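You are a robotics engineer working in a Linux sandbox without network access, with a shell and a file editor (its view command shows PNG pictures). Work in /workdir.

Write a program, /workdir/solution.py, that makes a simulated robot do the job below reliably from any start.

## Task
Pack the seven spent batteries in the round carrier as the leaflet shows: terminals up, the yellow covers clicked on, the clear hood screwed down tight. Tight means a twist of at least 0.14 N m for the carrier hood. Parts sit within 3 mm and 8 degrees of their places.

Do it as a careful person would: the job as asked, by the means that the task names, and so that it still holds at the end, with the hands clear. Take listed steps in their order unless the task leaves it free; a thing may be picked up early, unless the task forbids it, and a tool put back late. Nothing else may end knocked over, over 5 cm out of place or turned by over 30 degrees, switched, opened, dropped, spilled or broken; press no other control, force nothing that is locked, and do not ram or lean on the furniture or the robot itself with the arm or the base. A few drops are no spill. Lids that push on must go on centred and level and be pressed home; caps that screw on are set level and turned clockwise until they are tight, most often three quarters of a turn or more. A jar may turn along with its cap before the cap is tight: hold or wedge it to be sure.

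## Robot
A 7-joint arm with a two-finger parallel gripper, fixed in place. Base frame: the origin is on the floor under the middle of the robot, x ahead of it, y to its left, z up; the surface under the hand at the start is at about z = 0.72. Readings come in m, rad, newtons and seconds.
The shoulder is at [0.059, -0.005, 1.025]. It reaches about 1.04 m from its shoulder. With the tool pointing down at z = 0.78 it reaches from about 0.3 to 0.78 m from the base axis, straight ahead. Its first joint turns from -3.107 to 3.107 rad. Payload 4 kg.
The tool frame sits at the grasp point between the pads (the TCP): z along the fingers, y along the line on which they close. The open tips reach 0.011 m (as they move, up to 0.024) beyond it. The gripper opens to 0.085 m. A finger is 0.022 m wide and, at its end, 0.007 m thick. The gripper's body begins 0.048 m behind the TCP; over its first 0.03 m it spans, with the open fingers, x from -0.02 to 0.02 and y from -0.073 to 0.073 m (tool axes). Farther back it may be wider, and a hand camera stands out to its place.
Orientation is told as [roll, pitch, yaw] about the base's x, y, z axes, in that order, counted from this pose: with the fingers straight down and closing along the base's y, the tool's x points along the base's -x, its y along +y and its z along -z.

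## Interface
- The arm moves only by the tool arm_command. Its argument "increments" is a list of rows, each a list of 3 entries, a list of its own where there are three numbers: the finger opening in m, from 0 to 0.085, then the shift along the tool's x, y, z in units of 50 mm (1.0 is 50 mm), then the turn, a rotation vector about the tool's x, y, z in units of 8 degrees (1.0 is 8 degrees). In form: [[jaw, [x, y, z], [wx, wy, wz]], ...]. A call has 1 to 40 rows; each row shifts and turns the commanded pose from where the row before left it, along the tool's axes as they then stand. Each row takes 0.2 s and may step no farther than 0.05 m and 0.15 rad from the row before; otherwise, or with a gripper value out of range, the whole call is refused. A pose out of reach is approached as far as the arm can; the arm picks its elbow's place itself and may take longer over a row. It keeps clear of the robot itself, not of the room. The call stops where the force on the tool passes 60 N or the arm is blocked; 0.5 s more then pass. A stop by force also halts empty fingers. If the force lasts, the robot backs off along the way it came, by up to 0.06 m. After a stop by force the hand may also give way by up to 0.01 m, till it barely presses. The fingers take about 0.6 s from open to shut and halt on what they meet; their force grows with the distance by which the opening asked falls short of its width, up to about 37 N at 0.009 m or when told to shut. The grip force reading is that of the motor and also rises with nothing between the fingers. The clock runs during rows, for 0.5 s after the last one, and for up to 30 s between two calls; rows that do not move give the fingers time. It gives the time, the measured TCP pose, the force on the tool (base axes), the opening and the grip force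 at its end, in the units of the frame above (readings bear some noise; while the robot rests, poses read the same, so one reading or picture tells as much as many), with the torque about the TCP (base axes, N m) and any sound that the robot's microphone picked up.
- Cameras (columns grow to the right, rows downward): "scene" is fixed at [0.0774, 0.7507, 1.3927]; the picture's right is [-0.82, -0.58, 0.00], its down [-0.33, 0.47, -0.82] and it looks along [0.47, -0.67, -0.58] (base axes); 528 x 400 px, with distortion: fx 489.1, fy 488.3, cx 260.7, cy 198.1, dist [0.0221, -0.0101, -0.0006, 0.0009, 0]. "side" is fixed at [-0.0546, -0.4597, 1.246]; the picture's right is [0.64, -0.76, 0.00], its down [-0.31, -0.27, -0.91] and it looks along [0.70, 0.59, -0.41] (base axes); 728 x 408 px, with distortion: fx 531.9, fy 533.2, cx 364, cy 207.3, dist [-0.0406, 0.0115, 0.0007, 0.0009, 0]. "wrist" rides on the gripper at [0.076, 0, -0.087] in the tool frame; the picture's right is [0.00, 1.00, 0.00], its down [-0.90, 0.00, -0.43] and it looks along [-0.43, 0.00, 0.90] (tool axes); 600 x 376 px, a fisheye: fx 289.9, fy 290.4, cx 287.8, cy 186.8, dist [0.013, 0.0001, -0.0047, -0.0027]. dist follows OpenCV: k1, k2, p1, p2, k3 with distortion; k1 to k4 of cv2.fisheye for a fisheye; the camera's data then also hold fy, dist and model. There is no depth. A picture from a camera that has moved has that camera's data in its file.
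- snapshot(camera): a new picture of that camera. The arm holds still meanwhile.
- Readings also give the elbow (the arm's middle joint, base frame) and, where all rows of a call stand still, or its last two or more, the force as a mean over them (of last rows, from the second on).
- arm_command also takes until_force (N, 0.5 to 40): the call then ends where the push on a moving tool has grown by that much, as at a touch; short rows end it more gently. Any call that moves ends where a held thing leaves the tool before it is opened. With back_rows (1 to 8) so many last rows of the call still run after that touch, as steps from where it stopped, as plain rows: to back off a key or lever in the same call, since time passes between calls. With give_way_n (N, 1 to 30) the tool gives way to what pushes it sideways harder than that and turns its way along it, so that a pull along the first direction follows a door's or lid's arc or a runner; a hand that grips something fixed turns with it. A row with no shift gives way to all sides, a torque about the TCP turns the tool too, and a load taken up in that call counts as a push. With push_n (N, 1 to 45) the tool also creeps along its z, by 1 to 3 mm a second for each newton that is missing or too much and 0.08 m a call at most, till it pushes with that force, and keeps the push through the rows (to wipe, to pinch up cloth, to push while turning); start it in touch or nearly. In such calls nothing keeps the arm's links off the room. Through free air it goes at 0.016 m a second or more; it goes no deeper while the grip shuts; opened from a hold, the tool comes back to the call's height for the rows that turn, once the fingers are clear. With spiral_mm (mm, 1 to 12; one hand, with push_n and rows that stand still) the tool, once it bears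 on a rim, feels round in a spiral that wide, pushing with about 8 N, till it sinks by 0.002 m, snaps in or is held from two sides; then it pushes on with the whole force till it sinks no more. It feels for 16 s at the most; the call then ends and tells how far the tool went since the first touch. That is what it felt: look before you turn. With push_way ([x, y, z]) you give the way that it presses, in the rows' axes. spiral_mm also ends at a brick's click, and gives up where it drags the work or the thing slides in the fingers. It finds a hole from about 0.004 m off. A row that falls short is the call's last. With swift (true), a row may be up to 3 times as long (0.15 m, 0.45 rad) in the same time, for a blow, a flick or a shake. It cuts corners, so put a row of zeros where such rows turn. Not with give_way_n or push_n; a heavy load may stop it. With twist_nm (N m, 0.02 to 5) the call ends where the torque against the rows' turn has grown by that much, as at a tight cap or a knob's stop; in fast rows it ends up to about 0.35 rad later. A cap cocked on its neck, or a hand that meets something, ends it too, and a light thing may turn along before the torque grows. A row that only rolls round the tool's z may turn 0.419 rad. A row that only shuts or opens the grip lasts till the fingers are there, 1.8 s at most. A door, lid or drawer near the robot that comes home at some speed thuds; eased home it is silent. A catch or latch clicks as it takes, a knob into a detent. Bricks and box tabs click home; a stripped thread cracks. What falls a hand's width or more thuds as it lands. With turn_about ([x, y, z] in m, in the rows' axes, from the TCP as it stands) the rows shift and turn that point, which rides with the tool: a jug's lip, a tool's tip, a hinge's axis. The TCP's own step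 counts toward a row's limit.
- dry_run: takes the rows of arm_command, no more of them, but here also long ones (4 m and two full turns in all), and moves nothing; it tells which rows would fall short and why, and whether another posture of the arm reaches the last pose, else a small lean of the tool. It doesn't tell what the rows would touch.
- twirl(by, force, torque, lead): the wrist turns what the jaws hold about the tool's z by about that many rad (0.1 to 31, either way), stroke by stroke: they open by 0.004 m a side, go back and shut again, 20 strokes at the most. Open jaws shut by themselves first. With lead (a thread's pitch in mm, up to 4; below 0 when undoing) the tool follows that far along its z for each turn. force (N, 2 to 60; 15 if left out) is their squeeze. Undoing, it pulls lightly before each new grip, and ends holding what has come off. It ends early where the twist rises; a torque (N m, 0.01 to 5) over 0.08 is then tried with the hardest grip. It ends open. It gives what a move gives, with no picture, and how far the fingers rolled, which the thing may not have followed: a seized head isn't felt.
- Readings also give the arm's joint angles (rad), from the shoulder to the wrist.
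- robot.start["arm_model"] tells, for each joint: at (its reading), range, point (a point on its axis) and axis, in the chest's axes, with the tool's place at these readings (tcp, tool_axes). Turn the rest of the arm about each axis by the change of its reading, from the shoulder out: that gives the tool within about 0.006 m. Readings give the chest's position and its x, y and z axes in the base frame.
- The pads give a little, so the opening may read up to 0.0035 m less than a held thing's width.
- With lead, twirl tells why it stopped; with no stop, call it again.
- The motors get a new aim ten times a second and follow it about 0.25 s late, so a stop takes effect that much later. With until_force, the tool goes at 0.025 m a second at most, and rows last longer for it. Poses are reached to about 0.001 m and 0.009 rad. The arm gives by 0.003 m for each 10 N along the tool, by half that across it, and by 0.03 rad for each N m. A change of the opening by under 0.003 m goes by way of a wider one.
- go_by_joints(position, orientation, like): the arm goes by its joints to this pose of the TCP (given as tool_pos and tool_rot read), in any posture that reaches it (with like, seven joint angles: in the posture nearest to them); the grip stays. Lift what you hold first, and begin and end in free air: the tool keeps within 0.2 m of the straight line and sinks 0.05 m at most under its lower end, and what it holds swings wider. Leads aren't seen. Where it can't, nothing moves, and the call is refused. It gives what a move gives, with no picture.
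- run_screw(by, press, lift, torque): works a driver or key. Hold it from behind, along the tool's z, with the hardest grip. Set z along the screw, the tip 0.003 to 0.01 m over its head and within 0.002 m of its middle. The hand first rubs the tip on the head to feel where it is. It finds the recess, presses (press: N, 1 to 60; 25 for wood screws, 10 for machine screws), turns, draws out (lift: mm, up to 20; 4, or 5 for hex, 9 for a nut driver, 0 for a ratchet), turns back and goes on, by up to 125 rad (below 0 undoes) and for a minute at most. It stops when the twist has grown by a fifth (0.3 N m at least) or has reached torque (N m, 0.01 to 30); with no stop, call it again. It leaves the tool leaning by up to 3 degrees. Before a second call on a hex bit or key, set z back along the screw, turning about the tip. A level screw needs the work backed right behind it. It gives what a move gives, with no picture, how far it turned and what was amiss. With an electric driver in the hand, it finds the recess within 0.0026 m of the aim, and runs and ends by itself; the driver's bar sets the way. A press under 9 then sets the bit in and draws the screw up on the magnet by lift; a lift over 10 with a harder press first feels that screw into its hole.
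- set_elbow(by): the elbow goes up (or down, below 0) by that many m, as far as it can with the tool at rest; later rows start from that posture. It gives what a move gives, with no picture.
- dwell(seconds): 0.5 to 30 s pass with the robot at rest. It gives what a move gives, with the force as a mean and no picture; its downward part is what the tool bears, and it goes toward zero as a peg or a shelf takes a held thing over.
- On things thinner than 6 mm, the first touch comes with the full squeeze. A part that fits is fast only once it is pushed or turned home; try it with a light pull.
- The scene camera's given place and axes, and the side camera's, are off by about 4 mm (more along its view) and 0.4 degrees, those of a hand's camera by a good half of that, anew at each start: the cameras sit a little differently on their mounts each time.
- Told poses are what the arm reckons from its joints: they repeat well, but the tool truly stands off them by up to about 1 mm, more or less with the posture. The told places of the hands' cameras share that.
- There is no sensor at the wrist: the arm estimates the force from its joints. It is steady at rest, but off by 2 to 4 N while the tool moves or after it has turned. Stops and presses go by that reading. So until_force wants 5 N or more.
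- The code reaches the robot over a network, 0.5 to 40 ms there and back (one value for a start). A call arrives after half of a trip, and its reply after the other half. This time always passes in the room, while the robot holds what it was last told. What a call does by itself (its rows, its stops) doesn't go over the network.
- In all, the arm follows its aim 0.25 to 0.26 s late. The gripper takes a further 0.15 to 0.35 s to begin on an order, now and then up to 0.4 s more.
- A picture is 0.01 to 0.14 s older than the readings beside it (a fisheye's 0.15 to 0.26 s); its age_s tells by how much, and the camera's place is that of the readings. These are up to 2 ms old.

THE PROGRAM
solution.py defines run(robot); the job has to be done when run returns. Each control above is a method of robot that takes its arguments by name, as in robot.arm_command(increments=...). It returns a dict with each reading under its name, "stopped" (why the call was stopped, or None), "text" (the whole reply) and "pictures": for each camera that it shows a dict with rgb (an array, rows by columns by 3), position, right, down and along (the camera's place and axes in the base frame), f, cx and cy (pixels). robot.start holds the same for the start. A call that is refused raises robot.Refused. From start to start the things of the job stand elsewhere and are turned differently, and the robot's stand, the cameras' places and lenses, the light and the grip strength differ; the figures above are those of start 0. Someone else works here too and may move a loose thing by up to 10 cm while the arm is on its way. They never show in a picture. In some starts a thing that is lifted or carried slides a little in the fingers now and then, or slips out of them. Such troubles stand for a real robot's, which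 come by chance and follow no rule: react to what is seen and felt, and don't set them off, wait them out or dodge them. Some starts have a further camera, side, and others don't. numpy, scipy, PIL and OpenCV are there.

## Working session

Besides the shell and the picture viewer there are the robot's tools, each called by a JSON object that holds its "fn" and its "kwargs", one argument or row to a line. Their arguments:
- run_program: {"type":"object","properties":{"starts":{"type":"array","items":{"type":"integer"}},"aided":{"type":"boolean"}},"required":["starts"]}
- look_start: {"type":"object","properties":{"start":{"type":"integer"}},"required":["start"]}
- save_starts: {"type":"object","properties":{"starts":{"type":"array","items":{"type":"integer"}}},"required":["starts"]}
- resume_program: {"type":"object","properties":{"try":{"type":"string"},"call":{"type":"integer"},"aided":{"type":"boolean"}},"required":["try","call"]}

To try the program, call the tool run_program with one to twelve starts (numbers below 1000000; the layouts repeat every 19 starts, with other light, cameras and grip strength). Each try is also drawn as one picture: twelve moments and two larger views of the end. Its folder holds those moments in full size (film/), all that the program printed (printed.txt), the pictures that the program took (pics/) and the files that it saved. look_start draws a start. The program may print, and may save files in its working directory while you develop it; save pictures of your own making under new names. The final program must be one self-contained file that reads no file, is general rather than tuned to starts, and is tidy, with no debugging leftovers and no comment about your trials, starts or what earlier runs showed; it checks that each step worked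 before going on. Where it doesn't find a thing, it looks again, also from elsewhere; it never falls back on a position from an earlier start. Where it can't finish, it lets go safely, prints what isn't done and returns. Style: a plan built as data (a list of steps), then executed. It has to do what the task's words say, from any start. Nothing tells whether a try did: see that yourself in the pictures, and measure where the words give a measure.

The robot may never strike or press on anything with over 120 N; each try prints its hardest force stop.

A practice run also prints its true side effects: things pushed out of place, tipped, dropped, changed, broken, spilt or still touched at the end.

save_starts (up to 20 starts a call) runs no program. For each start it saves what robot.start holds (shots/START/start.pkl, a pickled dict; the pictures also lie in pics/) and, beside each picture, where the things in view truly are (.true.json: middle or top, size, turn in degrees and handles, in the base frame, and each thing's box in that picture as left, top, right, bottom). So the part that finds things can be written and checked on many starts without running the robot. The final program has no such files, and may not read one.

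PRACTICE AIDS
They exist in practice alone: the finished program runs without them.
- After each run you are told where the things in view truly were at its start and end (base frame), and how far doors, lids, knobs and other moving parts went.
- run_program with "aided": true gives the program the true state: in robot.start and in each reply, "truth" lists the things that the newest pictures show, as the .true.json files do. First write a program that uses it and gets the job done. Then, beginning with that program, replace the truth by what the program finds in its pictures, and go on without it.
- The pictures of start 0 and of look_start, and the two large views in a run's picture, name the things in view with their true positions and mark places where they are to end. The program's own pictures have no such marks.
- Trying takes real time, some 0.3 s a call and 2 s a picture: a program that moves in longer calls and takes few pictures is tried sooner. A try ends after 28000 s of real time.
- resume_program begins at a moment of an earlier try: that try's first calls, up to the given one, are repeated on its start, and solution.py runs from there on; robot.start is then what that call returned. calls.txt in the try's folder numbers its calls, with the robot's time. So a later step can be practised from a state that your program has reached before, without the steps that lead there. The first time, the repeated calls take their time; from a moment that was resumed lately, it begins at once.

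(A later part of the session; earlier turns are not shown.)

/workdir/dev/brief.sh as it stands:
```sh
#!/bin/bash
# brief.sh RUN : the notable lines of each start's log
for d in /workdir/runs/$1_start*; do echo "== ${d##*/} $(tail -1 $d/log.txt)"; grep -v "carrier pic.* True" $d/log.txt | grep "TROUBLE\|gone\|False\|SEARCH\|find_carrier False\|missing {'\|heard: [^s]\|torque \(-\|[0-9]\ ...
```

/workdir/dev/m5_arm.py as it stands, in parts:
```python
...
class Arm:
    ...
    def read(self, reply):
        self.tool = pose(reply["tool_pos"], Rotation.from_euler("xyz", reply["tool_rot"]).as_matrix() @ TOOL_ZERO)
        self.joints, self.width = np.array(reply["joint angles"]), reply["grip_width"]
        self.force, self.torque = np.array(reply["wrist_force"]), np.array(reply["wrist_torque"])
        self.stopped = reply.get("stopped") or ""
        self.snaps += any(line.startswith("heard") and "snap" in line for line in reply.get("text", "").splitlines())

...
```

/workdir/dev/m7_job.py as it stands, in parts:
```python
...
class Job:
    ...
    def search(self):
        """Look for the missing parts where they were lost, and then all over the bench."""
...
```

{"fn": "run_program", "kwargs": {
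  "starts": [41,42,43,44,45,46,47,48,49,50,51,52],
  "aided": true
}}

```text
start 41: the program ran to its end; ended at 712 s after 319 calls; force stops 0; side effects: none; picture: runs/014_start41/film.png
truly, at the start (base frame, m): large battery middle [0.669, -0.014, 0.76], turned 168.0 degrees; block battery middle [0.562, -0.172, 0.744], turned 96.0 degrees; medium battery middle [0.454, -0.024, 0.745], turned 68.0 degrees; block battery middle [0.747, -0.074, 0.744], turned 158.0 degrees; large battery middle [0.457, 0.224, 0.751], turned 4.0 degrees; block battery middle [0.475, -0.141, 0.744], turned -6.0 degrees; medium battery middle [0.817, -0.123, 0.745], turned 111.0 degrees; terminal cover middle [0.649, 0.044, 0.737], turned -30.0 degrees; terminal cover middle [0.633, -0.18, 0.728], turned 16.0 degrees; terminal cover middle [0.546, -0.074, 0.737], turned -76.0 degrees; carrier hood middle [0.579, 0.409, 0.779], turned 8.0 degrees; battery carrier middle [0.585, 0.18, 0.779], turned -90.0 degrees; battery board middle [0.585, 0.18, 0.724], turned -90.0 degrees
truly, at the end (base frame, m): large battery middle [0.644, 0.181, 0.77], turned -133.0 degrees; block battery middle [0.623, 0.225, 0.763], turned 51.0 degrees; medium battery middle [0.575, 0.237, 0.764], turned 141.0 degrees; block battery middle [0.575, 0.126, 0.763], turned -103.0 degrees; large battery middle [0.535, 0.156, 0.77], turned -106.0 degrees; block battery middle [0.536, 0.206, 0.763], turned 154.0 degrees; medium battery middle [0.622, 0.136, 0.764], turned 67.0 degrees; terminal cover middle [0.536, 0.206, 0.784], turned -27.0 degrees; terminal cover middle [0.623, 0.225, 0.784], turned 51.0 degrees; terminal cover middle [0.575, 0.126, 0.784], turned -103.0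 degrees; carrier hood middle [0.587, 0.181, 0.789], turned 142.0 degrees; battery carrier middle [0.587, 0.181, 0.779], turned -90.0 degrees; battery board middle [0.585, 0.18, 0.724], turned -90.0 degrees; leaflet middle [0.8, 0.18, 0.853], turned -90.0 degrees; foil-lined carton top front flap middle [0.934, 0.145, 0.905], turned to -35.1 degrees (shut 90.0, open 0.0); green-marked carton top front flap middle [0.933, 0.31, 0.956], turned to -1.0 degrees (shut 90.0, open 0.0)
truly, parts that move: red carton top front flap turns from 90 (shut) to 0 (open) degrees: -52.8 at the start, -52.8 to -52.8 on the way, -52.8 at the end; green-marked carton top front flap turns from 90 (shut) to 0 (open) degrees: -1 at the start, -1 to -1 on the way, -1 at the end; plain carton top front flap turns from 90 (shut) to 0 (open) degrees: 2 at the start, 2 to 2 on the way, 2 at the end; foil-lined carton top front flap turns from 90 (shut) to 0 (open) degrees: -35.1 at the start, -35.1 to -35.1 on the way, -35.1 at the end; small carton top front flap turns from 90 (shut) to 0 (open) degrees: 48.2 at the start, 48.2 to 48.2 on the way, 48.2 at the end; small carton tape length turns from 0 (shut) to 165 (open) degrees: -90 at the start, -90 to -90 on the way, -90 at the end; plain carton tape length turns from 0 (shut) to 165 (open) degrees: -90 at the start, -90 to -90 on the way, -90 at the end; small carton far side panel turns from 0 (shut) to 88 (open) degrees: 0 at the start, 0 to 0 on the way, 0 at the end
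Could not set the hood on this time: the carrier is not under the hood.
The carrier is packed and its hood is tight.

start 42: the program ran to its end; ended at 842 s after 381 calls; force stops 0; side effects: none; picture: runs/014_start42/film.png
truly, at the start (base frame, m): large battery middle [0.765, -0.09, 0.76], turned -100.0 degrees; block battery middle [0.671, -0.316, 0.744], turned -123.0 degrees; medium battery middle [0.566, -0.213, 0.745], turned -98.0 degrees; block battery middle [0.814, -0.28, 0.744], turned -127.0 degrees; large battery middle [0.56, 0.008, 0.751], turned -91.0 degrees; block battery middle [0.735, -0.307, 0.744], turned -161.0 degrees; medium battery middle [0.595, -0.159, 0.754], turned -133.0 degrees; terminal cover middle [0.581, -0.09, 0.737], turned -120.0 degrees; terminal cover middle [0.679, -0.124, 0.737], turned 113.0 degrees; terminal cover middle [0.898, -0.19, 0.728], turned 32.0 degrees; carrier hood middle [0.643, 0.317, 0.779], turned 81.0 degrees; battery carrier middle [0.685, 0.08, 0.779], turned -90.0 degrees; battery board middle [0.685, 0.08, 0.724], turned -90.0 degrees; leaflet middle [0.9, 0.08, 0.853], turned -90.0 degrees
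truly, at the end (base frame, m): large battery middle [0.744, 0.079, 0.77], turned -101.0 degrees; block battery middle [0.723, 0.124, 0.763], turned -129.0 degrees; medium battery middle [0.723, 0.035, 0.764], turned -46.0 degrees; block battery middle [0.675, 0.025, 0.763], turned -103.0 degrees; large battery middle [0.636, 0.056, 0.77], turned -124.0 degrees; block battery middle [0.636, 0.105, 0.763], turned 154.0 degrees; medium battery middle [0.674, 0.136, 0.764], turned -113.0 degrees; terminal cover middle [0.723, 0.124, 0.784], turned -129.0 degrees; terminal cover middle [0.636, 0.105, 0.784], turned 154.0 degrees; terminal cover middle [0.675, 0.025, 0.784], turned 77.0 degrees; carrier hood middle [0.687, 0.08, 0.789], turned -7.0 degrees; battery carrier middle [0.687, 0.08, 0.779], turned -90.0 degrees; battery board middle [0.685, 0.08, 0.724], turned -90.0 degrees; leaflet middle [0.9, 0.08, 0.853], turned -90.0 degrees; foil-lined carton top front flap middle [1.034, 0.045, 0.905], turned to -35.1 degrees (shut 90.0, open 0.0); green-marked carton top front flap middle [1.033, 0.21, 0.956], turned to -1.0 degrees (shut 90.0, open 0.0)
truly, parts that move: red carton top front flap turns from 90 (shut) to 0 (open) degrees: -52.8 at the start, -52.8 to -52.8 on the way, -52.8 at the end; green-marked carton top front flap turns from 90 (shut) to 0 (open) degrees: -1 at the start, -1 to -1 on the way, -1 at the end; foil-lined carton top front flap turns from 90 (shut) to 0 (open) degrees: -35.1 at the start, -35.1 to -35.1 on the way, -35.1 at the end; plain carton top front flap turns from 90 (shut) to 0 (open) degrees: 2 at the start, 2 to 2 on the way, 2 at the end; small carton top front flap turns from 90 (shut) to 0 (open) degrees: 48.2 at the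 start, 48.2 to 48.2 on the way, 48.2 at the end; small carton tape length turns from 0 (shut) to 165 (open) degrees: -90 at the start, -90 to -90 on the way, -90 at the end; plain carton tape length turns from 0 (shut) to 165 (open) degrees: -90 at the start, -90 to -90 on the way, -90 at the end; small carton top left flap turns from 90 (shut) to 0 (open) degrees: -12 at the start, -12 to -12 on the way, -12 at the end
Could not put a medium battery into socket 3 this time: the medium slipped out of the fingers.
Could not put a block battery into socket 4 this time: the block slipped out of the fingers.
Could not put a block battery into socket 6 this time: the block slipped out of the fingers.
The carrier is packed and its hood is tight.

start 43: the simulator could not run this start; take another

start 44: the program ran to its end; ended at 763 s after 347 calls; force stops 0; side effects: none; picture: runs/014_start44/film.png
truly, at the start (base frame, m): large battery middle [0.702, -0.268, 0.736], turned 180.0 degrees; block battery middle [0.509, -0.21, 0.744], turned 156.0 degrees; medium battery middle [0.564, -0.247, 0.745], turned 41.0 degrees; block battery middle [0.789, -0.227, 0.744], turned -113.0 degrees; large battery middle [0.669, -0.162, 0.76], turned 60.0 degrees; block battery middle [0.532, -0.042, 0.753], turned -123.0 degrees; medium battery middle [0.589, -0.318, 0.745], turned 138.0 degrees; terminal cover middle [0.667, -0.324, 0.728], turned 141.0 degrees; terminal cover middle [0.622, -0.231, 0.735], turned 26.0 degrees; terminal cover middle [0.649, -0.105, 0.737], turned 101.0 degrees; carrier hood middle [0.61, 0.299, 0.779], turned -169.0 degrees; battery carrier middle [0.635, 0.08, 0.779], turned -90.0 degrees; battery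 board middle [0.635, 0.08, 0.724], turned -90.0 degrees
truly, at the end (base frame, m): large battery middle [0.585, 0.055, 0.77], turned -67.0 degrees; block battery middle [0.586, 0.105, 0.763], turned 154.0 degrees; medium battery middle [0.624, 0.135, 0.764], turned 112.0 degrees; block battery middle [0.624, 0.025, 0.763], turned -103.0 degrees; large battery middle [0.694, 0.079, 0.77], turned 119.0 degrees; block battery middle [0.673, 0.124, 0.763], turned -129.0 degrees; medium battery middle [0.672, 0.036, 0.764], turned 174.0 degrees; terminal cover middle [0.586, 0.105, 0.784], turned 154.0 degrees; terminal cover middle [0.624, 0.025, 0.784], turned 77.0 degrees; terminal cover middle [0.673, 0.124, 0.784], turned 51.0 degrees; carrier hood middle [0.636, 0.08, 0.789], turned 156.0 degrees; battery carrier middle [0.636, 0.08, 0.779], turned -90.0 degrees; battery board middle [0.635, 0.08, 0.724], turned -90.0 degrees; leaflet middle [0.85, 0.08, 0.853], turned -90.0 degrees; green-marked carton top front flap middle [0.983, 0.21, 0.956], turned to -1.0 degrees (shut 90.0, open 0.0); green-marked carton middle [0.983, 0.21, 0.821], turned -94.0 degrees
truly, parts that move: red carton top front flap turns from 90 (shut) to 0 (open) degrees: -52.8 at the start, -52.8 to -52.8 on the way, -52.8 at the end; green-marked carton top front flap turns from 90 (shut) to 0 (open) degrees: -1 at the start, -1 to -1 on the way, -1 at the end; plain carton top front flap turns from 90 (shut) to 0 (open) degrees: 2 at the start, 2 to 2 on the way, 2 at the end; small carton top front flap turns from 90 (shut) to 0 (open) degrees: 48.2 at the start, 48.2 to 48.2 on the way, 48.2 at the end; small carton tape length turns from 0 (shut) to 165 (open) degrees: -90 at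 the start, -90 to -90 on the way, -90 at the end; plain carton tape length turns from 0 (shut) to 165 (open) degrees: -90 at the start, -90 to -90 on the way, -90 at the end; foil-lined carton tape length turns from 0 (shut) to 165 (open) degrees: -90 at the start, -90 to -90 on the way, -90 at the end; small carton top left flap turns from 90 (shut) to 0 (open) degrees: -12 at the start, -12 to -12 on the way, -12 at the end
Could not put a medium battery into socket 3 this time: the medium slipped out of the fingers.
Could not put a medium battery into socket 3 this time: the fingers did not close on the medium.
Could not put a medium battery into socket 7 this time: the medium slipped out of the fingers.
The carrier is packed and its hood is tight.

start 45: the program ran to its end; ended at 901 s after 444 calls; force stops 0; side effects: none; picture: runs/014_start45/film.png
truly, at the start (base frame, m): large battery middle [0.782, -0.223, 0.751], turned 87.0 degrees; block battery middle [0.713, -0.133, 0.753], turned 39.0 degrees; medium battery middle [0.617, -0.257, 0.745], turned 11.0 degrees; block battery middle [0.514, 0.075, 0.744], turned -60.0 degrees; large battery middle [0.633, -0.115, 0.76], turned 34.0 degrees; block battery middle [0.644, -0.198, 0.744], turned -81.0 degrees; medium battery middle [0.545, -0.239, 0.745], turned -78.0 degrees; terminal cover middle [0.563, -0.076, 0.737], turned 116.0 degrees; terminal cover middle [0.686, 0.0, 0.737], turned 128.0 degrees; terminal cover middle [0.699, -0.071, 0.737], turned 34.0 degrees; carrier hood middle [0.597, 0.351, 0.779], turned 62.0 degrees
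truly, at the end (base frame, m): large battery middle [0.584, 0.106, 0.77], turned -31.0 degrees; block battery middle [0.585, 0.156, 0.763], turned 154.0 degrees; medium battery middle [0.624, 0.185, 0.764], turned -8.0 degrees; block battery middle [0.623, 0.075, 0.763], turned -103.0 degrees; large battery middle [0.693, 0.129, 0.77], turned 80.0 degrees; block battery middle [0.673, 0.174, 0.763], turned -129.0 degrees; medium battery middle [0.671, 0.085, 0.764], turned -55.0 degrees; terminal cover middle [0.585, 0.156, 0.784], turned 154.0 degrees; terminal cover middle [0.623, 0.075, 0.784], turned 76.0 degrees; terminal cover middle [0.673, 0.174, 0.784], turned 51.0 degrees; carrier hood middle [0.636, 0.13, 0.789], turned 142.0 degrees; battery carrier middle [0.636, 0.13, 0.779], turned -91.0 degrees; battery board middle [0.634, 0.129, 0.724], turned -90.0 degrees; leaflet middle [0.86, 0.103, 0.853], turned -88.0 degrees; green-marked carton top front flap middle [0.983, 0.26, 0.956], turned to -1.0 degrees (shut 90.0, open 0.0); green-marked carton middle [0.983, 0.26, 0.821], turned -94.0 degrees
truly, parts that move: red carton top front flap turns from 90 (shut) to 0 (open) degrees: -52.8 at the start, -52.8 to -52.8 on the way, -52.8 at the end; green-marked carton top front flap turns from 90 (shut) to 0 (open) degrees: -1 at the start, -1 to -1 on the way, -1 at the end; plain carton top front flap turns from 90 (shut) to 0 (open) degrees: 2 at the start, 2 to 2 on the way, 2 at the end; small carton top front flap turns from 90 (shut) to 0 (open) degrees: 48.2 at the start, 48.2 to 48.2 on the way, 48.2 at the end; small carton tape length turns from 0 (shut) to 165 (open) degrees: -90 at the start, -90 to -90 on the way, -90 at the end; green-marked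 carton tape length turns from 0 (shut) to 165 (open) degrees: -90 at the start, -90 to -90 on the way, -90 at the end; small carton top left flap turns from 90 (shut) to 0 (open) degrees: -12 at the start, -12 to -12 on the way, -12 at the end; plain carton tape length turns from 0 (shut) to 165 (open) degrees: -90 at the start, -90 to -90 on the way, -90 at the end
Could not click a cover onto the battery in socket 6 this time: the cover slipped out of the fingers.
Could not set the hood on this time: the carrier is not under the hood.
Could not take the hand away this time: the hood is not down.
The carrier is packed and its hood is tight.

start 46: the program ran to its end; ended at 805 s after 364 calls; force stops 0; side effects: none; picture: runs/014_start46/film.png
truly, at the start (base frame, m): large battery middle [0.697, 0.235, 0.751], turned 140.0 degrees; block battery middle [0.659, 0.186, 0.744], turned 16.0 degrees; medium battery middle [0.468, 0.042, 0.754], turned -136.0 degrees; block battery middle [0.414, 0.028, 0.744], turned -61.0 degrees; large battery middle [0.571, 0.141, 0.76], turned -145.0 degrees; block battery middle [0.54, 0.179, 0.753], turned -82.0 degrees; medium battery middle [0.581, -0.003, 0.733], turned -134.0 degrees; terminal cover middle [0.18, 0.308, 0.737], turned 47.0 degrees; terminal cover middle [0.484, 0.151, 0.737], turned 94.0 degrees; terminal cover middle [0.542, 0.081, 0.737], turned -95.0 degrees; carrier hood middle [0.142, 0.469, 0.779], turned 63.0 degrees; battery carrier middle [0.357, 0.258, 0.779], turned -45.0 degrees; battery board middle [0.357, 0.258, 0.724], turned -45.0 degrees
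truly, at the end (base frame, m): large battery middle [0.339, 0.206, 0.77], turned -90.0 degrees; block battery middle [0.388, 0.211, 0.763], turned 122.0 degrees; medium battery middle [0.31, 0.289, 0.764], turned -63.0 degrees; block battery middle [0.304, 0.24, 0.763], turned 19.0 degrees; large battery middle [0.398, 0.299, 0.77], turned 155.0 degrees; block battery middle [0.352, 0.316, 0.763], turned -84.0 degrees; medium battery middle [0.414, 0.252, 0.764], turned -48.0 degrees; terminal cover middle [0.388, 0.211, 0.784], turned -58.0 degrees; terminal cover middle [0.352, 0.316, 0.784], turned 96.0 degrees; terminal cover middle [0.304, 0.24, 0.784], turned -161.0 degrees; carrier hood middle [0.358, 0.259, 0.789], turned 8.0 degrees; battery carrier middle [0.358, 0.259, 0.779], turned -45.0 degrees; battery board middle [0.357, 0.258, 0.724], turned -45.0 degrees; leaflet middle [0.517, 0.417, 0.853], turned -45.0 degrees; green-marked carton top front flap middle [0.51, 0.596, 0.956], turned to -1.0 degrees (shut 90.0, open 0.0); green-marked carton middle [0.511, 0.597, 0.821], turned -48.0 degrees
truly, parts that move: red carton top front flap turns from 90 (shut) to 0 (open) degrees: -52.8 at the start, -52.8 to -52.8 on the way, -52.8 at the end; green-marked carton top front flap turns from 90 (shut) to 0 (open) degrees: -1 at the start, -1 to -1 on the way, -1 at the end; plain carton top front flap turns from 90 (shut) to 0 (open) degrees: 2 at the start, 2 to 2 on the way, 2 at the end; small carton top front flap turns from 90 (shut) to 0 (open) degrees: 48.2 at the start, 48.2 to 48.2 on the way, 48.2 at the end; plain carton tape length turns from 0 (shut) to 165 (open) degrees: -90 at the start, -90 to -90 on the way, -90 at the end; small carton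 top left flap turns from 90 (shut) to 0 (open) degrees: -12 at the start, -12 to -12 on the way, -12 at the end; small carton far side panel turns from 0 (shut) to 88 (open) degrees: 0 at the start, 0 to 0 on the way, 0 at the end; plain carton side panel turns from 0 (shut) to 88 (open) degrees: -0 at the start, -0 to -0 on the way, -0 at the end
Could not put a medium battery into socket 3 this time: the medium slipped out of the fingers.
Could not put a block battery into socket 6 this time: the block slipped out of the fingers.
The carrier is packed and its hood is tight.

start 47: the program ran to its end; ended at 1166 s after 494 calls; force stops 0; side effects: bat block1 cover on the floor; picture: runs/014_start47/film.png
truly, at the start (base frame, m): large battery middle [0.46, -0.023, 0.751], turned 148.0 degrees; block battery middle [0.614, -0.149, 0.744], turned 136.0 degrees; medium battery middle [0.777, -0.121, 0.745], turned 153.0 degrees; block battery middle [0.698, -0.19, 0.744], turned 173.0 degrees; large battery middle [0.584, -0.061, 0.76], turned 64.0 degrees; block battery middle [0.654, -0.104, 0.753], turned 127.0 degrees; medium battery middle [0.645, -0.042, 0.754], turned 136.0 degrees; terminal cover middle [0.617, 0.052, 0.737], turned -159.0 degrees; terminal cover middle [0.461, 0.04, 0.728], turned -60.0 degrees; terminal cover middle [0.516, -0.228, 0.728], turned -16.0 degrees; carrier hood middle [0.527, 0.427, 0.779], turned 42.0 degrees; battery carrier middle [0.585, 0.18, 0.779], turned -90.0 degrees; battery board middle [0.585, 0.18, 0.724], turned -90.0 degrees; leaflet middle [0.808, 0.163, 0.853], turned -88.0 degrees
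truly, at the end (base frame, m): large battery middle [0.534, 0.156, 0.77], turned -128.0 degrees; block battery middle [0.573, 0.125, 0.763], turned 78.0 degrees; medium battery middle [0.621, 0.136, 0.764], turned -163.0 degrees; block battery middle [0.534, 0.206, 0.763], turned 154.0 degrees; large battery middle [0.643, 0.18, 0.77], turned 169.0 degrees; block battery middle [0.621, 0.225, 0.763], turned 52.0 degrees; medium battery middle [0.573, 0.236, 0.764], turned 90.0 degrees; terminal cover middle [0.534, 0.206, 0.784], turned 154.0 degrees; terminal cover middle [0.314, -0.004, 0.008], turned 7.0 degrees; terminal cover middle [0.621, 0.225, 0.784], turned 52.0 degrees; carrier hood middle [0.527, 0.427, 0.779], turned 42.0 degrees; battery carrier middle [0.586, 0.18, 0.779], turned -90.0 degrees; battery board middle [0.585, 0.18, 0.724], turned -90.0 degrees; leaflet middle [0.808, 0.163, 0.853], turned -88.0 degrees; green-marked carton top front flap middle [0.933, 0.31, 0.956], turned to -1.0 degrees (shut 90.0, open 0.0); green-marked carton middle [0.933, 0.31, 0.821], turned -94.0 degrees
truly, parts that move: red carton top front flap turns from 90 (shut) to 0 (open) degrees: -52.8 at the start, -52.8 to -52.8 on the way, -52.8 at the end; green-marked carton top front flap turns from 90 (shut) to 0 (open) degrees: -1 at the start, -1 to -1 on the way, -1 at the end; plain carton top front flap turns from 90 (shut) to 0 (open) degrees: 2 at the start, 2 to 2 on the way, 2 at the end; small carton top front flap turns from 90 (shut) to 0 (open) degrees: 48.2 at the start, 48.2 to 48.2 on the way, 48.2 at the end; small carton tape length turns from 0 (shut) to 165 (open) degrees: -90 at the start, -90 to -90 on the way, -90 at the end; plain carton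 tape length turns from 0 (shut) to 165 (open) degrees: -90 at the start, -90 to -90 on the way, -90 at the end; green-marked carton tape length turns from 0 (shut) to 165 (open) degrees: -90 at the start, -90 to -90 on the way, -90 at the end; small carton far side panel turns from 0 (shut) to 88 (open) degrees: 0 at the start, 0 to 0 on the way, 0 at the end
Could not put a block battery into socket 2 this time: the block slipped out of the fingers.
Could not click a cover onto the battery in socket 6 this time: the cover slipped out of the fingers.
Could not click a cover onto the battery in socket 6 this time: no loose cover is to be seen.
Could not click a cover onto the battery in socket 6 this time: no loose cover is to be seen.
Could not click a cover onto the battery in socket 6 this time: no loose cover is to be seen.
Could not click a cover onto the battery in socket 6 this time: no loose cover is to be seen.
Could not click a cover onto the battery in socket 6 this time: no loose cover is to be seen.
Could not click a cover onto the battery in socket 6 this time: no loose cover is to be seen.
Could not click a cover onto the battery in socket 6 this time: no loose cover is to be seen.
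Not done: click a cover onto the battery in socket 6; set the hood on; screw the hood tight; take the hand away.

start 48: the simulator could not run this start; take another

start 49: the simulator could not run this start; take another

start 50: the program ran to its end; ended at 395 s after 166 calls; force stops 0; side effects: none; picture: runs/014_start50/film.png
truly, at the start (base frame, m): large battery middle [0.718, -0.227, 0.736], turned -179.0 degrees; block battery middle [0.694, -0.127, 0.753], turned 89.0 degrees; medium battery middle [0.758, -0.061, 0.754], turned 5.0 degrees; block battery middle [0.807, -0.181, 0.744], turned 109.0 degrees; large battery middle [0.634, -0.269, 0.751], turned -167.0 degrees; block battery middle [0.602, -0.004, 0.753], turned 151.0 degrees; medium battery middle [0.553, 0.025, 0.745], turned 82.0 degrees; terminal cover middle [0.608, -0.102, 0.737], turned 41.0 degrees; terminal cover middle [0.563, -0.193, 0.728], turned -15.0 degrees; terminal cover middle [0.684, 0.0, 0.737], turned 135.0 degrees; carrier hood middle [0.623, 0.401, 0.777], turned -125.0 degrees
truly, at the end (base frame, m): large battery middle [0.634, 0.105, 0.77], turned -16.0 degrees; block battery middle [0.694, -0.127, 0.753], turned 89.0 degrees; medium battery middle [0.702, 0.133, 0.764], turned 23.0 degrees; block battery middle [0.807, -0.181, 0.744], turned 109.0 degrees; large battery middle [0.742, 0.13, 0.77], turned -90.0 degrees; block battery middle [0.602, -0.004, 0.753], turned 151.0 degrees; medium battery middle [0.673, 0.186, 0.764], turned 155.0 degrees; terminal cover middle [0.608, -0.102, 0.737], turned 41.0 degrees; terminal cover middle [0.563, -0.193, 0.728], turned -15.0 degrees; terminal cover middle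 [0.684, 0.0, 0.737], turned 135.0 degrees; carrier hood middle [0.623, 0.401, 0.777], turned -125.0 degrees; battery carrier middle [0.685, 0.13, 0.779], turned -90.0 degrees; battery board middle [0.685, 0.13, 0.724], turned -90.0 degrees; leaflet middle [0.9, 0.13, 0.853], turned -90.0 degrees; green-marked carton top front flap middle [1.033, 0.26, 0.956], turned to -1.0 degrees (shut 90.0, open 0.0); foil-lined carton middle [1.054, 0.094, 0.801], turned -93.0 degrees
truly, parts that move: red carton top front flap turns from 90 (shut) to 0 (open) degrees: -52.8 at the start, -52.8 to -52.8 on the way, -52.8 at the end; green-marked carton top front flap turns from 90 (shut) to 0 (open) degrees: -1 at the start, -1 to -1 on the way, -1 at the end; plain carton top front flap turns from 90 (shut) to 0 (open) degrees: 2 at the start, 2 to 2 on the way, 2 at the end; small carton top front flap turns from 90 (shut) to 0 (open) degrees: 48.2 at the start, 48.2 to 48.2 on the way, 48.2 at the end; small carton tape length turns from 0 (shut) to 165 (open) degrees: -90 at the start, -90 to -90 on the way, -90 at the end; small carton top left flap turns from 90 (shut) to 0 (open) degrees: -12 at the start, -12 to -12 on the way, -12 at the end; small carton far side panel turns from 0 (shut) to 88 (open) degrees: 0 at the start, 0 to 0 on the way, 0 at the end; plain carton tape length turns from 0 (shut) to 165 (open) degrees: -90 at the start, -90 to -90 on the way, -90 at the end
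Could not put a medium battery into socket 7 this time: the medium is no longer where it was seen.
Could not put a medium battery into socket 7 this time: the medium slipped out of the fingers.
Could not put a medium battery into socket 7 this time: the hand cannot get at the medium.
Could not put a medium battery into socket 7 this time: the hand cannot get at the medium.
Could not put a medium battery into socket 7 this time: the hand cannot get at the medium.
Could not put a medium battery into socket 7 this time: the hand cannot get at the medium.
Could not put a medium battery into socket 7 this time: the hand cannot get at the medium.
Could not put a medium battery into socket 7 this time: the hand cannot get at the medium.
Not done: put a medium battery into socket 7; put a block battery into socket 2; put a block battery into socket 4; put a block battery into socket 6; click a cover onto the battery in socket 2; click a cover onto the battery in socket 4; click a cover onto the battery in socket 6; set the hood on; screw the hood tight; take the hand away.

start 51: the program ran to its end; ended at 697 s after 328 calls; force stops 0; side effects: none; picture: runs/014_start51/film.png
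truly, at the start (base frame, m): large battery middle [0.565, 0.051, 0.76], turned 105.0 degrees; block battery middle [0.774, -0.113, 0.744], turned 73.0 degrees; medium battery middle [0.47, -0.14, 0.745], turned 121.0 degrees; block battery middle [0.567, -0.107, 0.753], turned -41.0 degrees; large battery middle [0.624, -0.085, 0.76], turned 54.0 degrees; block battery middle [0.463, 0.007, 0.744], turned -55.0 degrees; medium battery middle [0.59, -0.219, 0.745], turned -17.0 degrees; terminal cover middle [0.497, 0.301, 0.737], turned 39.0 degrees; terminal cover middle [0.549, -0.05, 0.737], turned -78.0 degrees; terminal cover middle [0.726, -0.185, 0.728], turned 109.0 degrees; carrier hood middle [0.569, 0.468, 0.779], turned -112.0 degrees; battery carrier middle [0.585, 0.18, 0.779], turned -90.0 degrees
truly, at the end (base frame, m): large battery middle [0.535, 0.157, 0.77], turned 26.0 degrees; block battery middle [0.574, 0.126, 0.763], turned 77.0 degrees; medium battery middle [0.574, 0.236, 0.764], turned -151.0 degrees; block battery middle [0.536, 0.206, 0.763], turned -26.0 degrees; large battery middle [0.644, 0.181, 0.77], turned 166.0 degrees; block battery middle [0.623, 0.225, 0.763], turned 51.0 degrees; medium battery middle [0.622, 0.136, 0.764], turned 65.0 degrees; terminal cover middle [0.536, 0.206, 0.784], turned -26.0 degrees; terminal cover middle [0.623, 0.225, 0.784], turned -129.0 degrees; terminal cover middle [0.574, 0.126, 0.784], turned 77.0 degrees; carrier hood middle [0.586, 0.181, 0.789], turned -37.0 degrees; battery carrier middle [0.586, 0.181, 0.779], turned -90.0 degrees; battery board middle [0.585, 0.18, 0.724], turned -90.0 degrees; leaflet middle [0.8, 0.18, 0.853], turned -90.0 degrees; foil-lined carton top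 front flap middle [0.934, 0.145, 0.905], turned to -35.1 degrees (shut 90.0, open 0.0); green-marked carton top front flap middle [0.933, 0.311, 0.956], turned to -1.0 degrees (shut 90.0, open 0.0)
truly, parts that move: red carton top front flap turns from 90 (shut) to 0 (open) degrees: -52.8 at the start, -52.8 to -52.8 on the way, -52.8 at the end; green-marked carton top front flap turns from 90 (shut) to 0 (open) degrees: -1 at the start, -1 to -1 on the way, -1 at the end; foil-lined carton top front flap turns from 90 (shut) to 0 (open) degrees: -35.1 at the start, -35.1 to -35.1 on the way, -35.1 at the end; plain carton top front flap turns from 90 (shut) to 0 (open) degrees: 2 at the start, 2 to 2 on the way, 2 at the end; small carton top front flap turns from 90 (shut) to 0 (open) degrees: 48.2 at the start, 48.2 to 48.2 on the way, 48.2 at the end; small carton tape length turns from 0 (shut) to 165 (open) degrees: -90 at the start, -90 to -90 on the way, -90 at the end; plain carton tape length turns from 0 (shut) to 165 (open) degrees: -90 at the start, -90 to -90 on the way, -90 at the end; small carton top left flap turns from 90 (shut) to 0 (open) degrees: -12 at the start, -12 to -12 on the way, -12 at the end
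Could not put a large battery into socket 1 this time: the large slipped out of the fingers.
Could not put a block battery into socket 2 this time: the block slipped out of the fingers.
The carrier is packed and its hood is tight.

start 52: the program ran to its end; ended at 843 s after 376 calls; force stops 0; side effects: none; picture: runs/014_start52/film.png
truly, at the start (base frame, m): large battery middle [0.684, -0.073, 0.76], turned 175.0 degrees; block battery middle [0.624, -0.065, 0.753], turned -111.0 degrees; medium battery middle [0.698, -0.178, 0.745], turned -158.0 degrees; block battery middle [0.778, -0.044, 0.733], turned 171.0 degrees; large battery middle [0.677, -0.014, 0.76], turned 100.0 degrees; block battery middle [0.556, 0.039, 0.753], turned 53.0 degrees; medium battery middle [0.644, -0.184, 0.745], turned 37.0 degrees; terminal cover middle [0.632, 0.105, 0.737], turned -129.0 degrees; terminal cover middle [0.568, -0.036, 0.737], turned -40.0 degrees; terminal cover middle [0.626, 0.035, 0.737], turned -15.0 degrees; carrier hood middle [0.585, 0.471, 0.779], turned -137.0 degrees; battery carrier middle [0.635, 0.23, 0.779], turned -90.0 degrees; battery board middle [0.635, 0.23, 0.724], turned -90.0 degrees
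truly, at the end (base frame, m): large battery middle [0.694, 0.23, 0.77], turned -96.0 degrees; block battery middle [0.672, 0.275, 0.763], turned -129.0 degrees; medium battery middle [0.624, 0.286, 0.764], turned -57.0 degrees; block battery middle [0.624, 0.175, 0.763], turned 77.0 degrees; large battery middle [0.585, 0.206, 0.77], turned 156.0 degrees; block battery middle [0.585, 0.256, 0.763], turned 154.0 degrees; medium battery middle [0.672, 0.186, 0.764], turned 91.0 degrees; terminal cover middle [0.672, 0.275, 0.784], turned -129.0 degrees; terminal cover middle [0.585, 0.256, 0.784], turned -26.0 degrees; terminal cover middle [0.624, 0.175, 0.784], turned -102.0 degrees; carrier hood middle [0.636, 0.23, 0.789], turned -112.0 degrees; battery carrier middle [0.636, 0.23, 0.779], turned -90.0 degrees; battery board middle [0.635, 0.23, 0.724], turned -90.0 degrees; leaflet middle [0.85, 0.23, 0.853], turned -90.0 degrees; green-marked carton top front flap middle [0.983, 0.36, 0.956], turned to -1.0 degrees (shut 90.0, open 0.0); foil-lined carton middle [1.004, 0.194, 0.801], turned -93.0 degrees
truly, parts that move: red carton top front flap turns from 90 (shut) to 0 (open) degrees: -52.8 at the start, -52.8 to -52.8 on the way, -52.8 at the end; green-marked carton top front flap turns from 90 (shut) to 0 (open) degrees: -1 at the start, -1 to -1 on the way, -1 at the end; plain carton top front flap turns from 90 (shut) to 0 (open) degrees: 2 at the start, 2 to 2 on the way, 2 at the end; small carton top front flap turns from 90 (shut) to 0 (open) degrees: 48.2 at the start, 48.2 to 48.2 on the way, 48.2 at the end; small carton tape length turns from 0 (shut) to 165 (open) degrees: -90 at the start, -90 to -90 on the way, -90 at the end; plain carton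 tape length turns from 0 (shut) to 165 (open) degrees: -90 at the start, -90 to -90 on the way, -90 at the end; small carton top left flap turns from 90 (shut) to 0 (open) degrees: -12 at the start, -12 to -12 on the way, -12 at the end; small carton far side panel turns from 0 (shut) to 88 (open) degrees: 0 at the start, 0 to 0 on the way, 0 at the end
Could not put a block battery into socket 6 this time: the block slipped out of the fingers.
Could not put a block battery into socket 6 this time: something has been moved.
Could not put a block battery into socket 6 this time: the block slipped out of the fingers.
The carrier is packed and its hood is tight.
```

```bash
cd /workdir; for s in 42 44 45 46 47 50 51 52; do echo == $s; grep -v "carrier pic" runs/014_start$s/log.txt | grep -B3 -A1 "slipped" | grep -v "PACK" | cut -c1-112 | grep -v "^--" | sed 's/F=\[[^]]*\] Tz=[^ ]* //; s/moved.*//' ; done
```

```text
== 42
[128#52]   seated pic15 True q=0.71 err(-0.3 0.1 -0.5) tilt 0/0
[131#54]  sharpen pic16 medium True [ 0.595 -0.16   0.754] 
[141#58] TROUBLE the medium slipped out of the fingers
[287#127]      arm_  z=0.7767 w=0.0175 ff=25.8 stopped in row 6: the force on the too
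[287#127]   lowered short=0.2 lateral (-0.1 -0.2)
[292#131]  sharpen pic31 block True [ 0.625 -0.18   0.753] 
[300#135] TROUBLE the block slipped out of the fingers
[387#169]  picked d1 cost 3.8 w=0.0262 tooltilt 30
[387#169]  put_down
[395#171]      go_b  z=0.826 w=0.0 ff=20.4 the held thing left the tool; the comman
[395#171] TROUBLE the block slipped out of the fingers
== 44
[160#75]  sharpen pic18 medium True [ 0.564 -0.248  0.745] 
[169#79]  picked d0 cost 0.0 w=0.0255 tooltilt 0
[173#80]      arm_  z=0.8988 w=0.0 ff=31.9 heard: thud stopped in row 14: the held thi
[173#80] TROUBLE the medium slipped out of the fingers
[272#123]  sharpen pic29 medium True [ 0.59  -0.319  0.745] 
[284#127]  picked d0 cost 0.0 w=0.0255 tooltilt 0
[287#128]      arm_  z=0.8586 w=0.0 ff=29.2 stopped in row 11: the held thing left t
[287#128] TROUBLE the medium slipped out of the fingers
== 45
[433#203]  sharpen pic40 cover True [ 0.684 -0.001  0.737] 
[442#207]  picked d0 cost 0.0 w=0.0223 tooltilt 0
[444#208]      arm_  z=0.8344 w=0.0 ff=26.1 stopped in row 8: the held thing left th
[444#208] TROUBLE the cover slipped out of the fingers
== 46
[154#74]  sharpen pic18 medium True [0.468 0.043 0.754] 
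[164#78]  picked d0 cost 0.0 w=0.0253 tooltilt 0
[167#79]      arm_  z=0.9112 w=0.0 ff=29.0 heard: thud stopped in row 11: the held 
[167#79] TROUBLE the medium slipped out of the fingers
[388#184]      arm_  z=0.7663 w=0.0264 ff=37.8 stopped in row 6: the force on the to
[388#184]   lowered short=0.1 lateral (0.8 0.4)
[401#190]  sharpen pic38 block True [0.668 0.147 0.744] 
[409#194] TROUBLE the block slipped out of the fingers
== 47
[203#105]  sharpen pic24 block True [ 0.654 -0.104  0.753] 
[214#109]  picked d0 cost 0.0 w=0.0177 tooltilt 0
[218#111]      go_b  z=0.8828 w=0.0 ff=22.8 heard: thud the held thing left the tool
[218#111] TROUBLE the block slipped out of the fingers
[433#212]  sharpen pic43 cover True [0.462 0.04  0.729] 
[442#216]  picked d0 cost 2.0 w=0.0224 tooltilt 0
[443#217]      arm_  z=0.8202 w=0.0 ff=20.7 heard: thud stopped in row 5: the held t
[443#217] TROUBLE the cover slipped out of the fingers
== 50
[218#103]  sharpen pic25 medium True [0.762 0.025 0.754] 
[228#107]  picked d0 cost 0.0 w=0.0252 tooltilt 0
[230#108]      arm_  z=0.8635 w=0.0 ff=19.7 stopped in row 6: the held thing left th
[230#108] TROUBLE the medium slipped out of the fingers
== 51
[35#24]  sharpen pic10 large True [ 0.624 -0.086  0.76 ] 
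[45#28]  picked d0 cost 0.0 w=0.0327 tooltilt 0
[49#29]      go_b  z=0.8524 w=0.0 ff=32.7 the held thing left the tool; the commande
[49#29] TROUBLE the large slipped out of the fingers
[223#107]  sharpen pic26 block True [0.463 0.006 0.745] 
[232#111]  picked d0 cost 0.1 w=0.0175 tooltilt 0
[237#113]      go_b  z=0.9004 w=0.0 ff=32.6 the held thing left the tool; the command
[237#113] TROUBLE the block slipped out of the fingers
== 52
[243#119]   seated pic27 True q=0.53 err(-0.6 -0.7 1.0) tilt 0/0 dyaw 1
[253#123]  sharpen pic28 block True [ 0.778 -0.045  0.733] 
[263#127] TROUBLE the block slipped out of the fingers
[484#215]  picked d1 cost 5.4 w=0.0176 tooltilt 33
[484#215]  put_down
[490#217]      go_b  z=0.807 w=0.0 ff=27.5 the held thing left the tool; the comman
[490#217] TROUBLE the block slipped out of the fingers
```

```bash
cd /workdir/dev; cat > drops.py <<'E'
import re,sys,glob,numpy as np
for d in sorted(glob.glob(f'../runs/{sys.argv[1]}_start*')):
    try: L=open(d+'/log.txt').read().split('\n')
    except: continue
    for i,l in enumerate(L):
        m=re.search(r'the (\w+) slipped',l)
        if not m: continue
        s=next((x for x in L[i:] if 'SEARCH' in x),''); lost=eval(s[s.index('[['):])[0] if '[[' in s else None
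        p=[x for x in L[:i] if 'sharpen' in x][-1]; p=np.array(re.search(r'True \[([^\]]*)\]',p).group(1).split(),float)
        f=next((x for x in L[i:] if re.search(r'\]\s+'+m.group(1)+r' \[',x)),None)
        if f: q=np.array(re.search(r' \[([^\]]*)\]',f).group(1).split(),float); t=f.split('tilt')[1]
        print(d[-7:],m.group(1),'from',p,'hand at',lost,'->',(q,t,'dist',round(np.linalg.norm((q-p)[:2]),3)) if f else None)
E
python3 drops.py 014; python3 drops.py 013; ./brief.sh 014 120 | grep -v "slipped\|SEARCH\|heard: thud\|no loose\|missing {'cover\|cannot get" | sed 's/ err(.*//'
```

```text
start42 medium from [ 0.595 -0.16   0.754] hand at [0.595, -0.16, 0.784] -> (array([ 0.596, -0.162,  0.754]), ' 0', 'dist', np.float64(0.002))
start42 block from [ 0.625 -0.18   0.753] hand at [0.625, -0.18, 0.783] -> (array([ 0.624, -0.181,  0.753]), ' 0', 'dist', np.float64(0.001))
start42 block from [ 0.814 -0.28   0.744] hand at [0.625, -0.18, 0.804] -> (array([ 0.635, -0.184,  0.753]), ' 0', 'dist', np.float64(0.203))
start44 medium from [ 0.564 -0.248  0.745] hand at [0.607, 0.046, 0.873] -> (array([ 0.588, -0.088,  0.755]), ' 4', 'dist', np.float64(0.162))
start44 medium from [ 0.59  -0.319  0.745] hand at [0.663, 0.007, 0.832] -> (array([ 0.628, -0.152,  0.754]), ' 0', 'dist', np.float64(0.171))
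start45 cover from [ 0.684 -0.001  0.737] hand at [0.632, 0.059, 0.815] -> (array([0.672, 0.012, 0.737]), ' 0', 'dist', np.float64(0.018))
start46 medium from [0.468 0.043 0.754] hand at [0.389, 0.164, 0.885] -> (array([0.444, 0.078, 0.754]), ' 0', 'dist', np.float64(0.042))
start46 block from [0.668 0.147 0.744] hand at [0.669, 0.148, 0.774] -> (array([0.686, 0.148, 0.744]), ' 0', 'dist', np.float64(0.018))
start47 block from [ 0.654 -0.104  0.753] hand at [0.663, 0.014, 0.857] -> (array([ 0.659, -0.078,  0.753]), ' 0', 'dist', np.float64(0.026))
start47 cover from [0.462 0.04  0.729] hand at [0.505, 0.075, 0.792] -> None
start50 medium from [0.762 0.025 0.754] hand at [0.72, 0.086, 0.838] -> (array([0.702, 0.134, 0.762]), ' 168', 'dist', np.float64(0.124))
start51 large from [ 0.624 -0.086  0.76 ] hand at [0.651, 0.107, 0.828] -> (array([0.647, 0.014, 0.76 ]), ' 0', 'dist', np.float64(0.103))
start51 block from [0.463 0.006 0.745] hand at [0.554, 0.086, 0.876] -> (array([0.504, 0.033, 0.754]), ' 0', 'dist', np.float64(0.049))
start52 block from [ 0.778 -0.045  0.733] hand at [0.778, -0.044, 0.764] -> (array([ 0.778, -0.045,  0.733]), ' 90', 'dist', np.float64(0.0))
start52 block from [ 0.515 -0.111  0.735] hand at [0.586, -0.027, 0.783] -> (array([ 0.559, -0.065,  0.739]), ' 86', 'dist', np.float64(0.064))
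_start0 medium from [ 0.601 -0.162  0.745] hand at [0.6, -0.161, 0.775] -> (array([ 0.567, -0.155,  0.733]), ' 88', 'dist', np.float64(0.035))
== 014_start41 [712#319] cpu 90
[487#228]   carrier pic45 False moved (0.0 0.0 0.0) q=0.10 shown=0.92
[487#228] TROUBLE the carrier is not under the hood
[695#308]   torque 0.14 0.12 turns 3.98
[707#316]   torque 0.53 0.01 turns 4.0
== 014_start42 [842#381] cpu 104
[486#210]   lowered short=10.2 lateral (0.6 0.5)
[618#281]   carrier pic58 False moved (0.0 0.0 0.0) q=0.11 shown=0.90
[644#292]   torque -0.03 0.35 turns 0.21
[768#336]   torque -0.03 0.4 turns 3.36
[784#345]   torque -0.05 0.29 turns 3.57
[801#354]   torque 0.1 0.32 turns 3.89
[815#362]   torque 0.15 0.18 turns 3.93
[826#370]   torque 0.03 0.36 turns 3.94
[838#378]   torque 0.48 0.13 turns 3.97
== 014_start43 [35#22] calib 0.23
== 014_start44 [763#346] cpu 96
[209#96] TROUBLE the fingers did not close on the medium
[309#137] find 3 views; missing {'medium': 1}
[759#343]   torque 0.8 -0.01 turns 4.0
== 014_start45 [901#444] cpu 96
[65#33]   lowered short=16.0 lateral (-0.4 -0.0)
[140#64]   lowered short=17.3 lateral (1.0 0.4)
[177#74]   lowered short=17.1 lateral (0.8 -0.2)
[324#145]   lowered short=16.4 lateral (-0.2 0.4)
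[420#196]   lowered short=11.4 lateral (0.4 0.2)
[511#241]   carrier pic48 False moved (0.0 0.0 0.0) q=0.09 shown=0.93
[511#241] TROUBLE the carrier is not under the hood
[571#268]   carrier pic54 False moved (0.0 0.0 0.0) q=0.09 shown=0.93
[586#276]   carrier pic55 False moved (0.0 0.0 0.0) q=0.06 shown=0.89
[615#287]   torque 0.1 0.45 turns 0.23
[633#296]   torque 0.04 0.58 turns 0.52
[648#305]   torque -0.09 0.54 turns 0.71
[664#314]   torque 0.06 0.35 turns 0.96
[682#323]   torque -0.04 0.38 turns 1.22
[697#332]   torque -0.01 0.62 turns 1.44
[714#341]   torque 0.03 0.42 turns 1.61
[730#350]   torque -0.03 0.53 turns 1.85
[746#359]   torque 0.05 0.41 turns 2.05
[764#368]   torque 0.0 0.58 turns 2.32
[781#377]   torque -0.03 0.54 turns 2.56
[796#386]   torque 0.01 0.36 turns 2.75
[813#395]   torque 0.0 0.48 turns 2.97
[828#404]   torque 0.01 0.56 turns 3.13
[844#413]   torque -0.06 0.39 turns 3.32
[864#422]   torque 0.27 0.55 turns 3.84
[879#430]   torque 0.47 -0.02 turns 3.86
[881#432] TROUBLE the hood is not down
[898#441]   torque 0.57 -0.26 turns 3.86
== 014_start46 [805#364] cpu 99
[732#328]   torque 0.05 0.17 turns 2.88
[776#345]   torque -0.13 0.24 turns 3.89
[790#353]   torque 0.11 -0.01 turns 3.94
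[801#361]   torque 0.76 0.2 turns 3.96
== 014_start47 [1166#494] cpu 97
== 014_start48 [30#20] calib 0.22
== 014_start49 [32#20] calib 0.27
== 014_start50 [395#165] cpu 95
[188#92]  sharpen pic21 medium False [ 0.758 -0.059  0.754] moved (0.0 0.0 0.0) q=0.02 tilt 0
[188#92] TROUBLE the medium is no longer where it was seen
== 014_start51 [697#328] cpu 98
[556#269]   torque 0.01 0.24 turns 0.17
[659#308]   torque 0.0 0.29 turns 3.53
[678#317]   torque 0.02 0.34 turns 3.89
[693#325]   torque 0.88 0.23 turns 3.97
== 014_start52 [843#375] cpu 101
[427#195]  gone pic38 [('cover', array([ 0.568, -0.036,  0.738]))]
[427#195] TROUBLE something has been moved
[459#206]  gone pic40 [('cover', array([0.626, 0.035, 0.738]))]
[839#372]   torque 0.49 -0.07 turns 4.0
```

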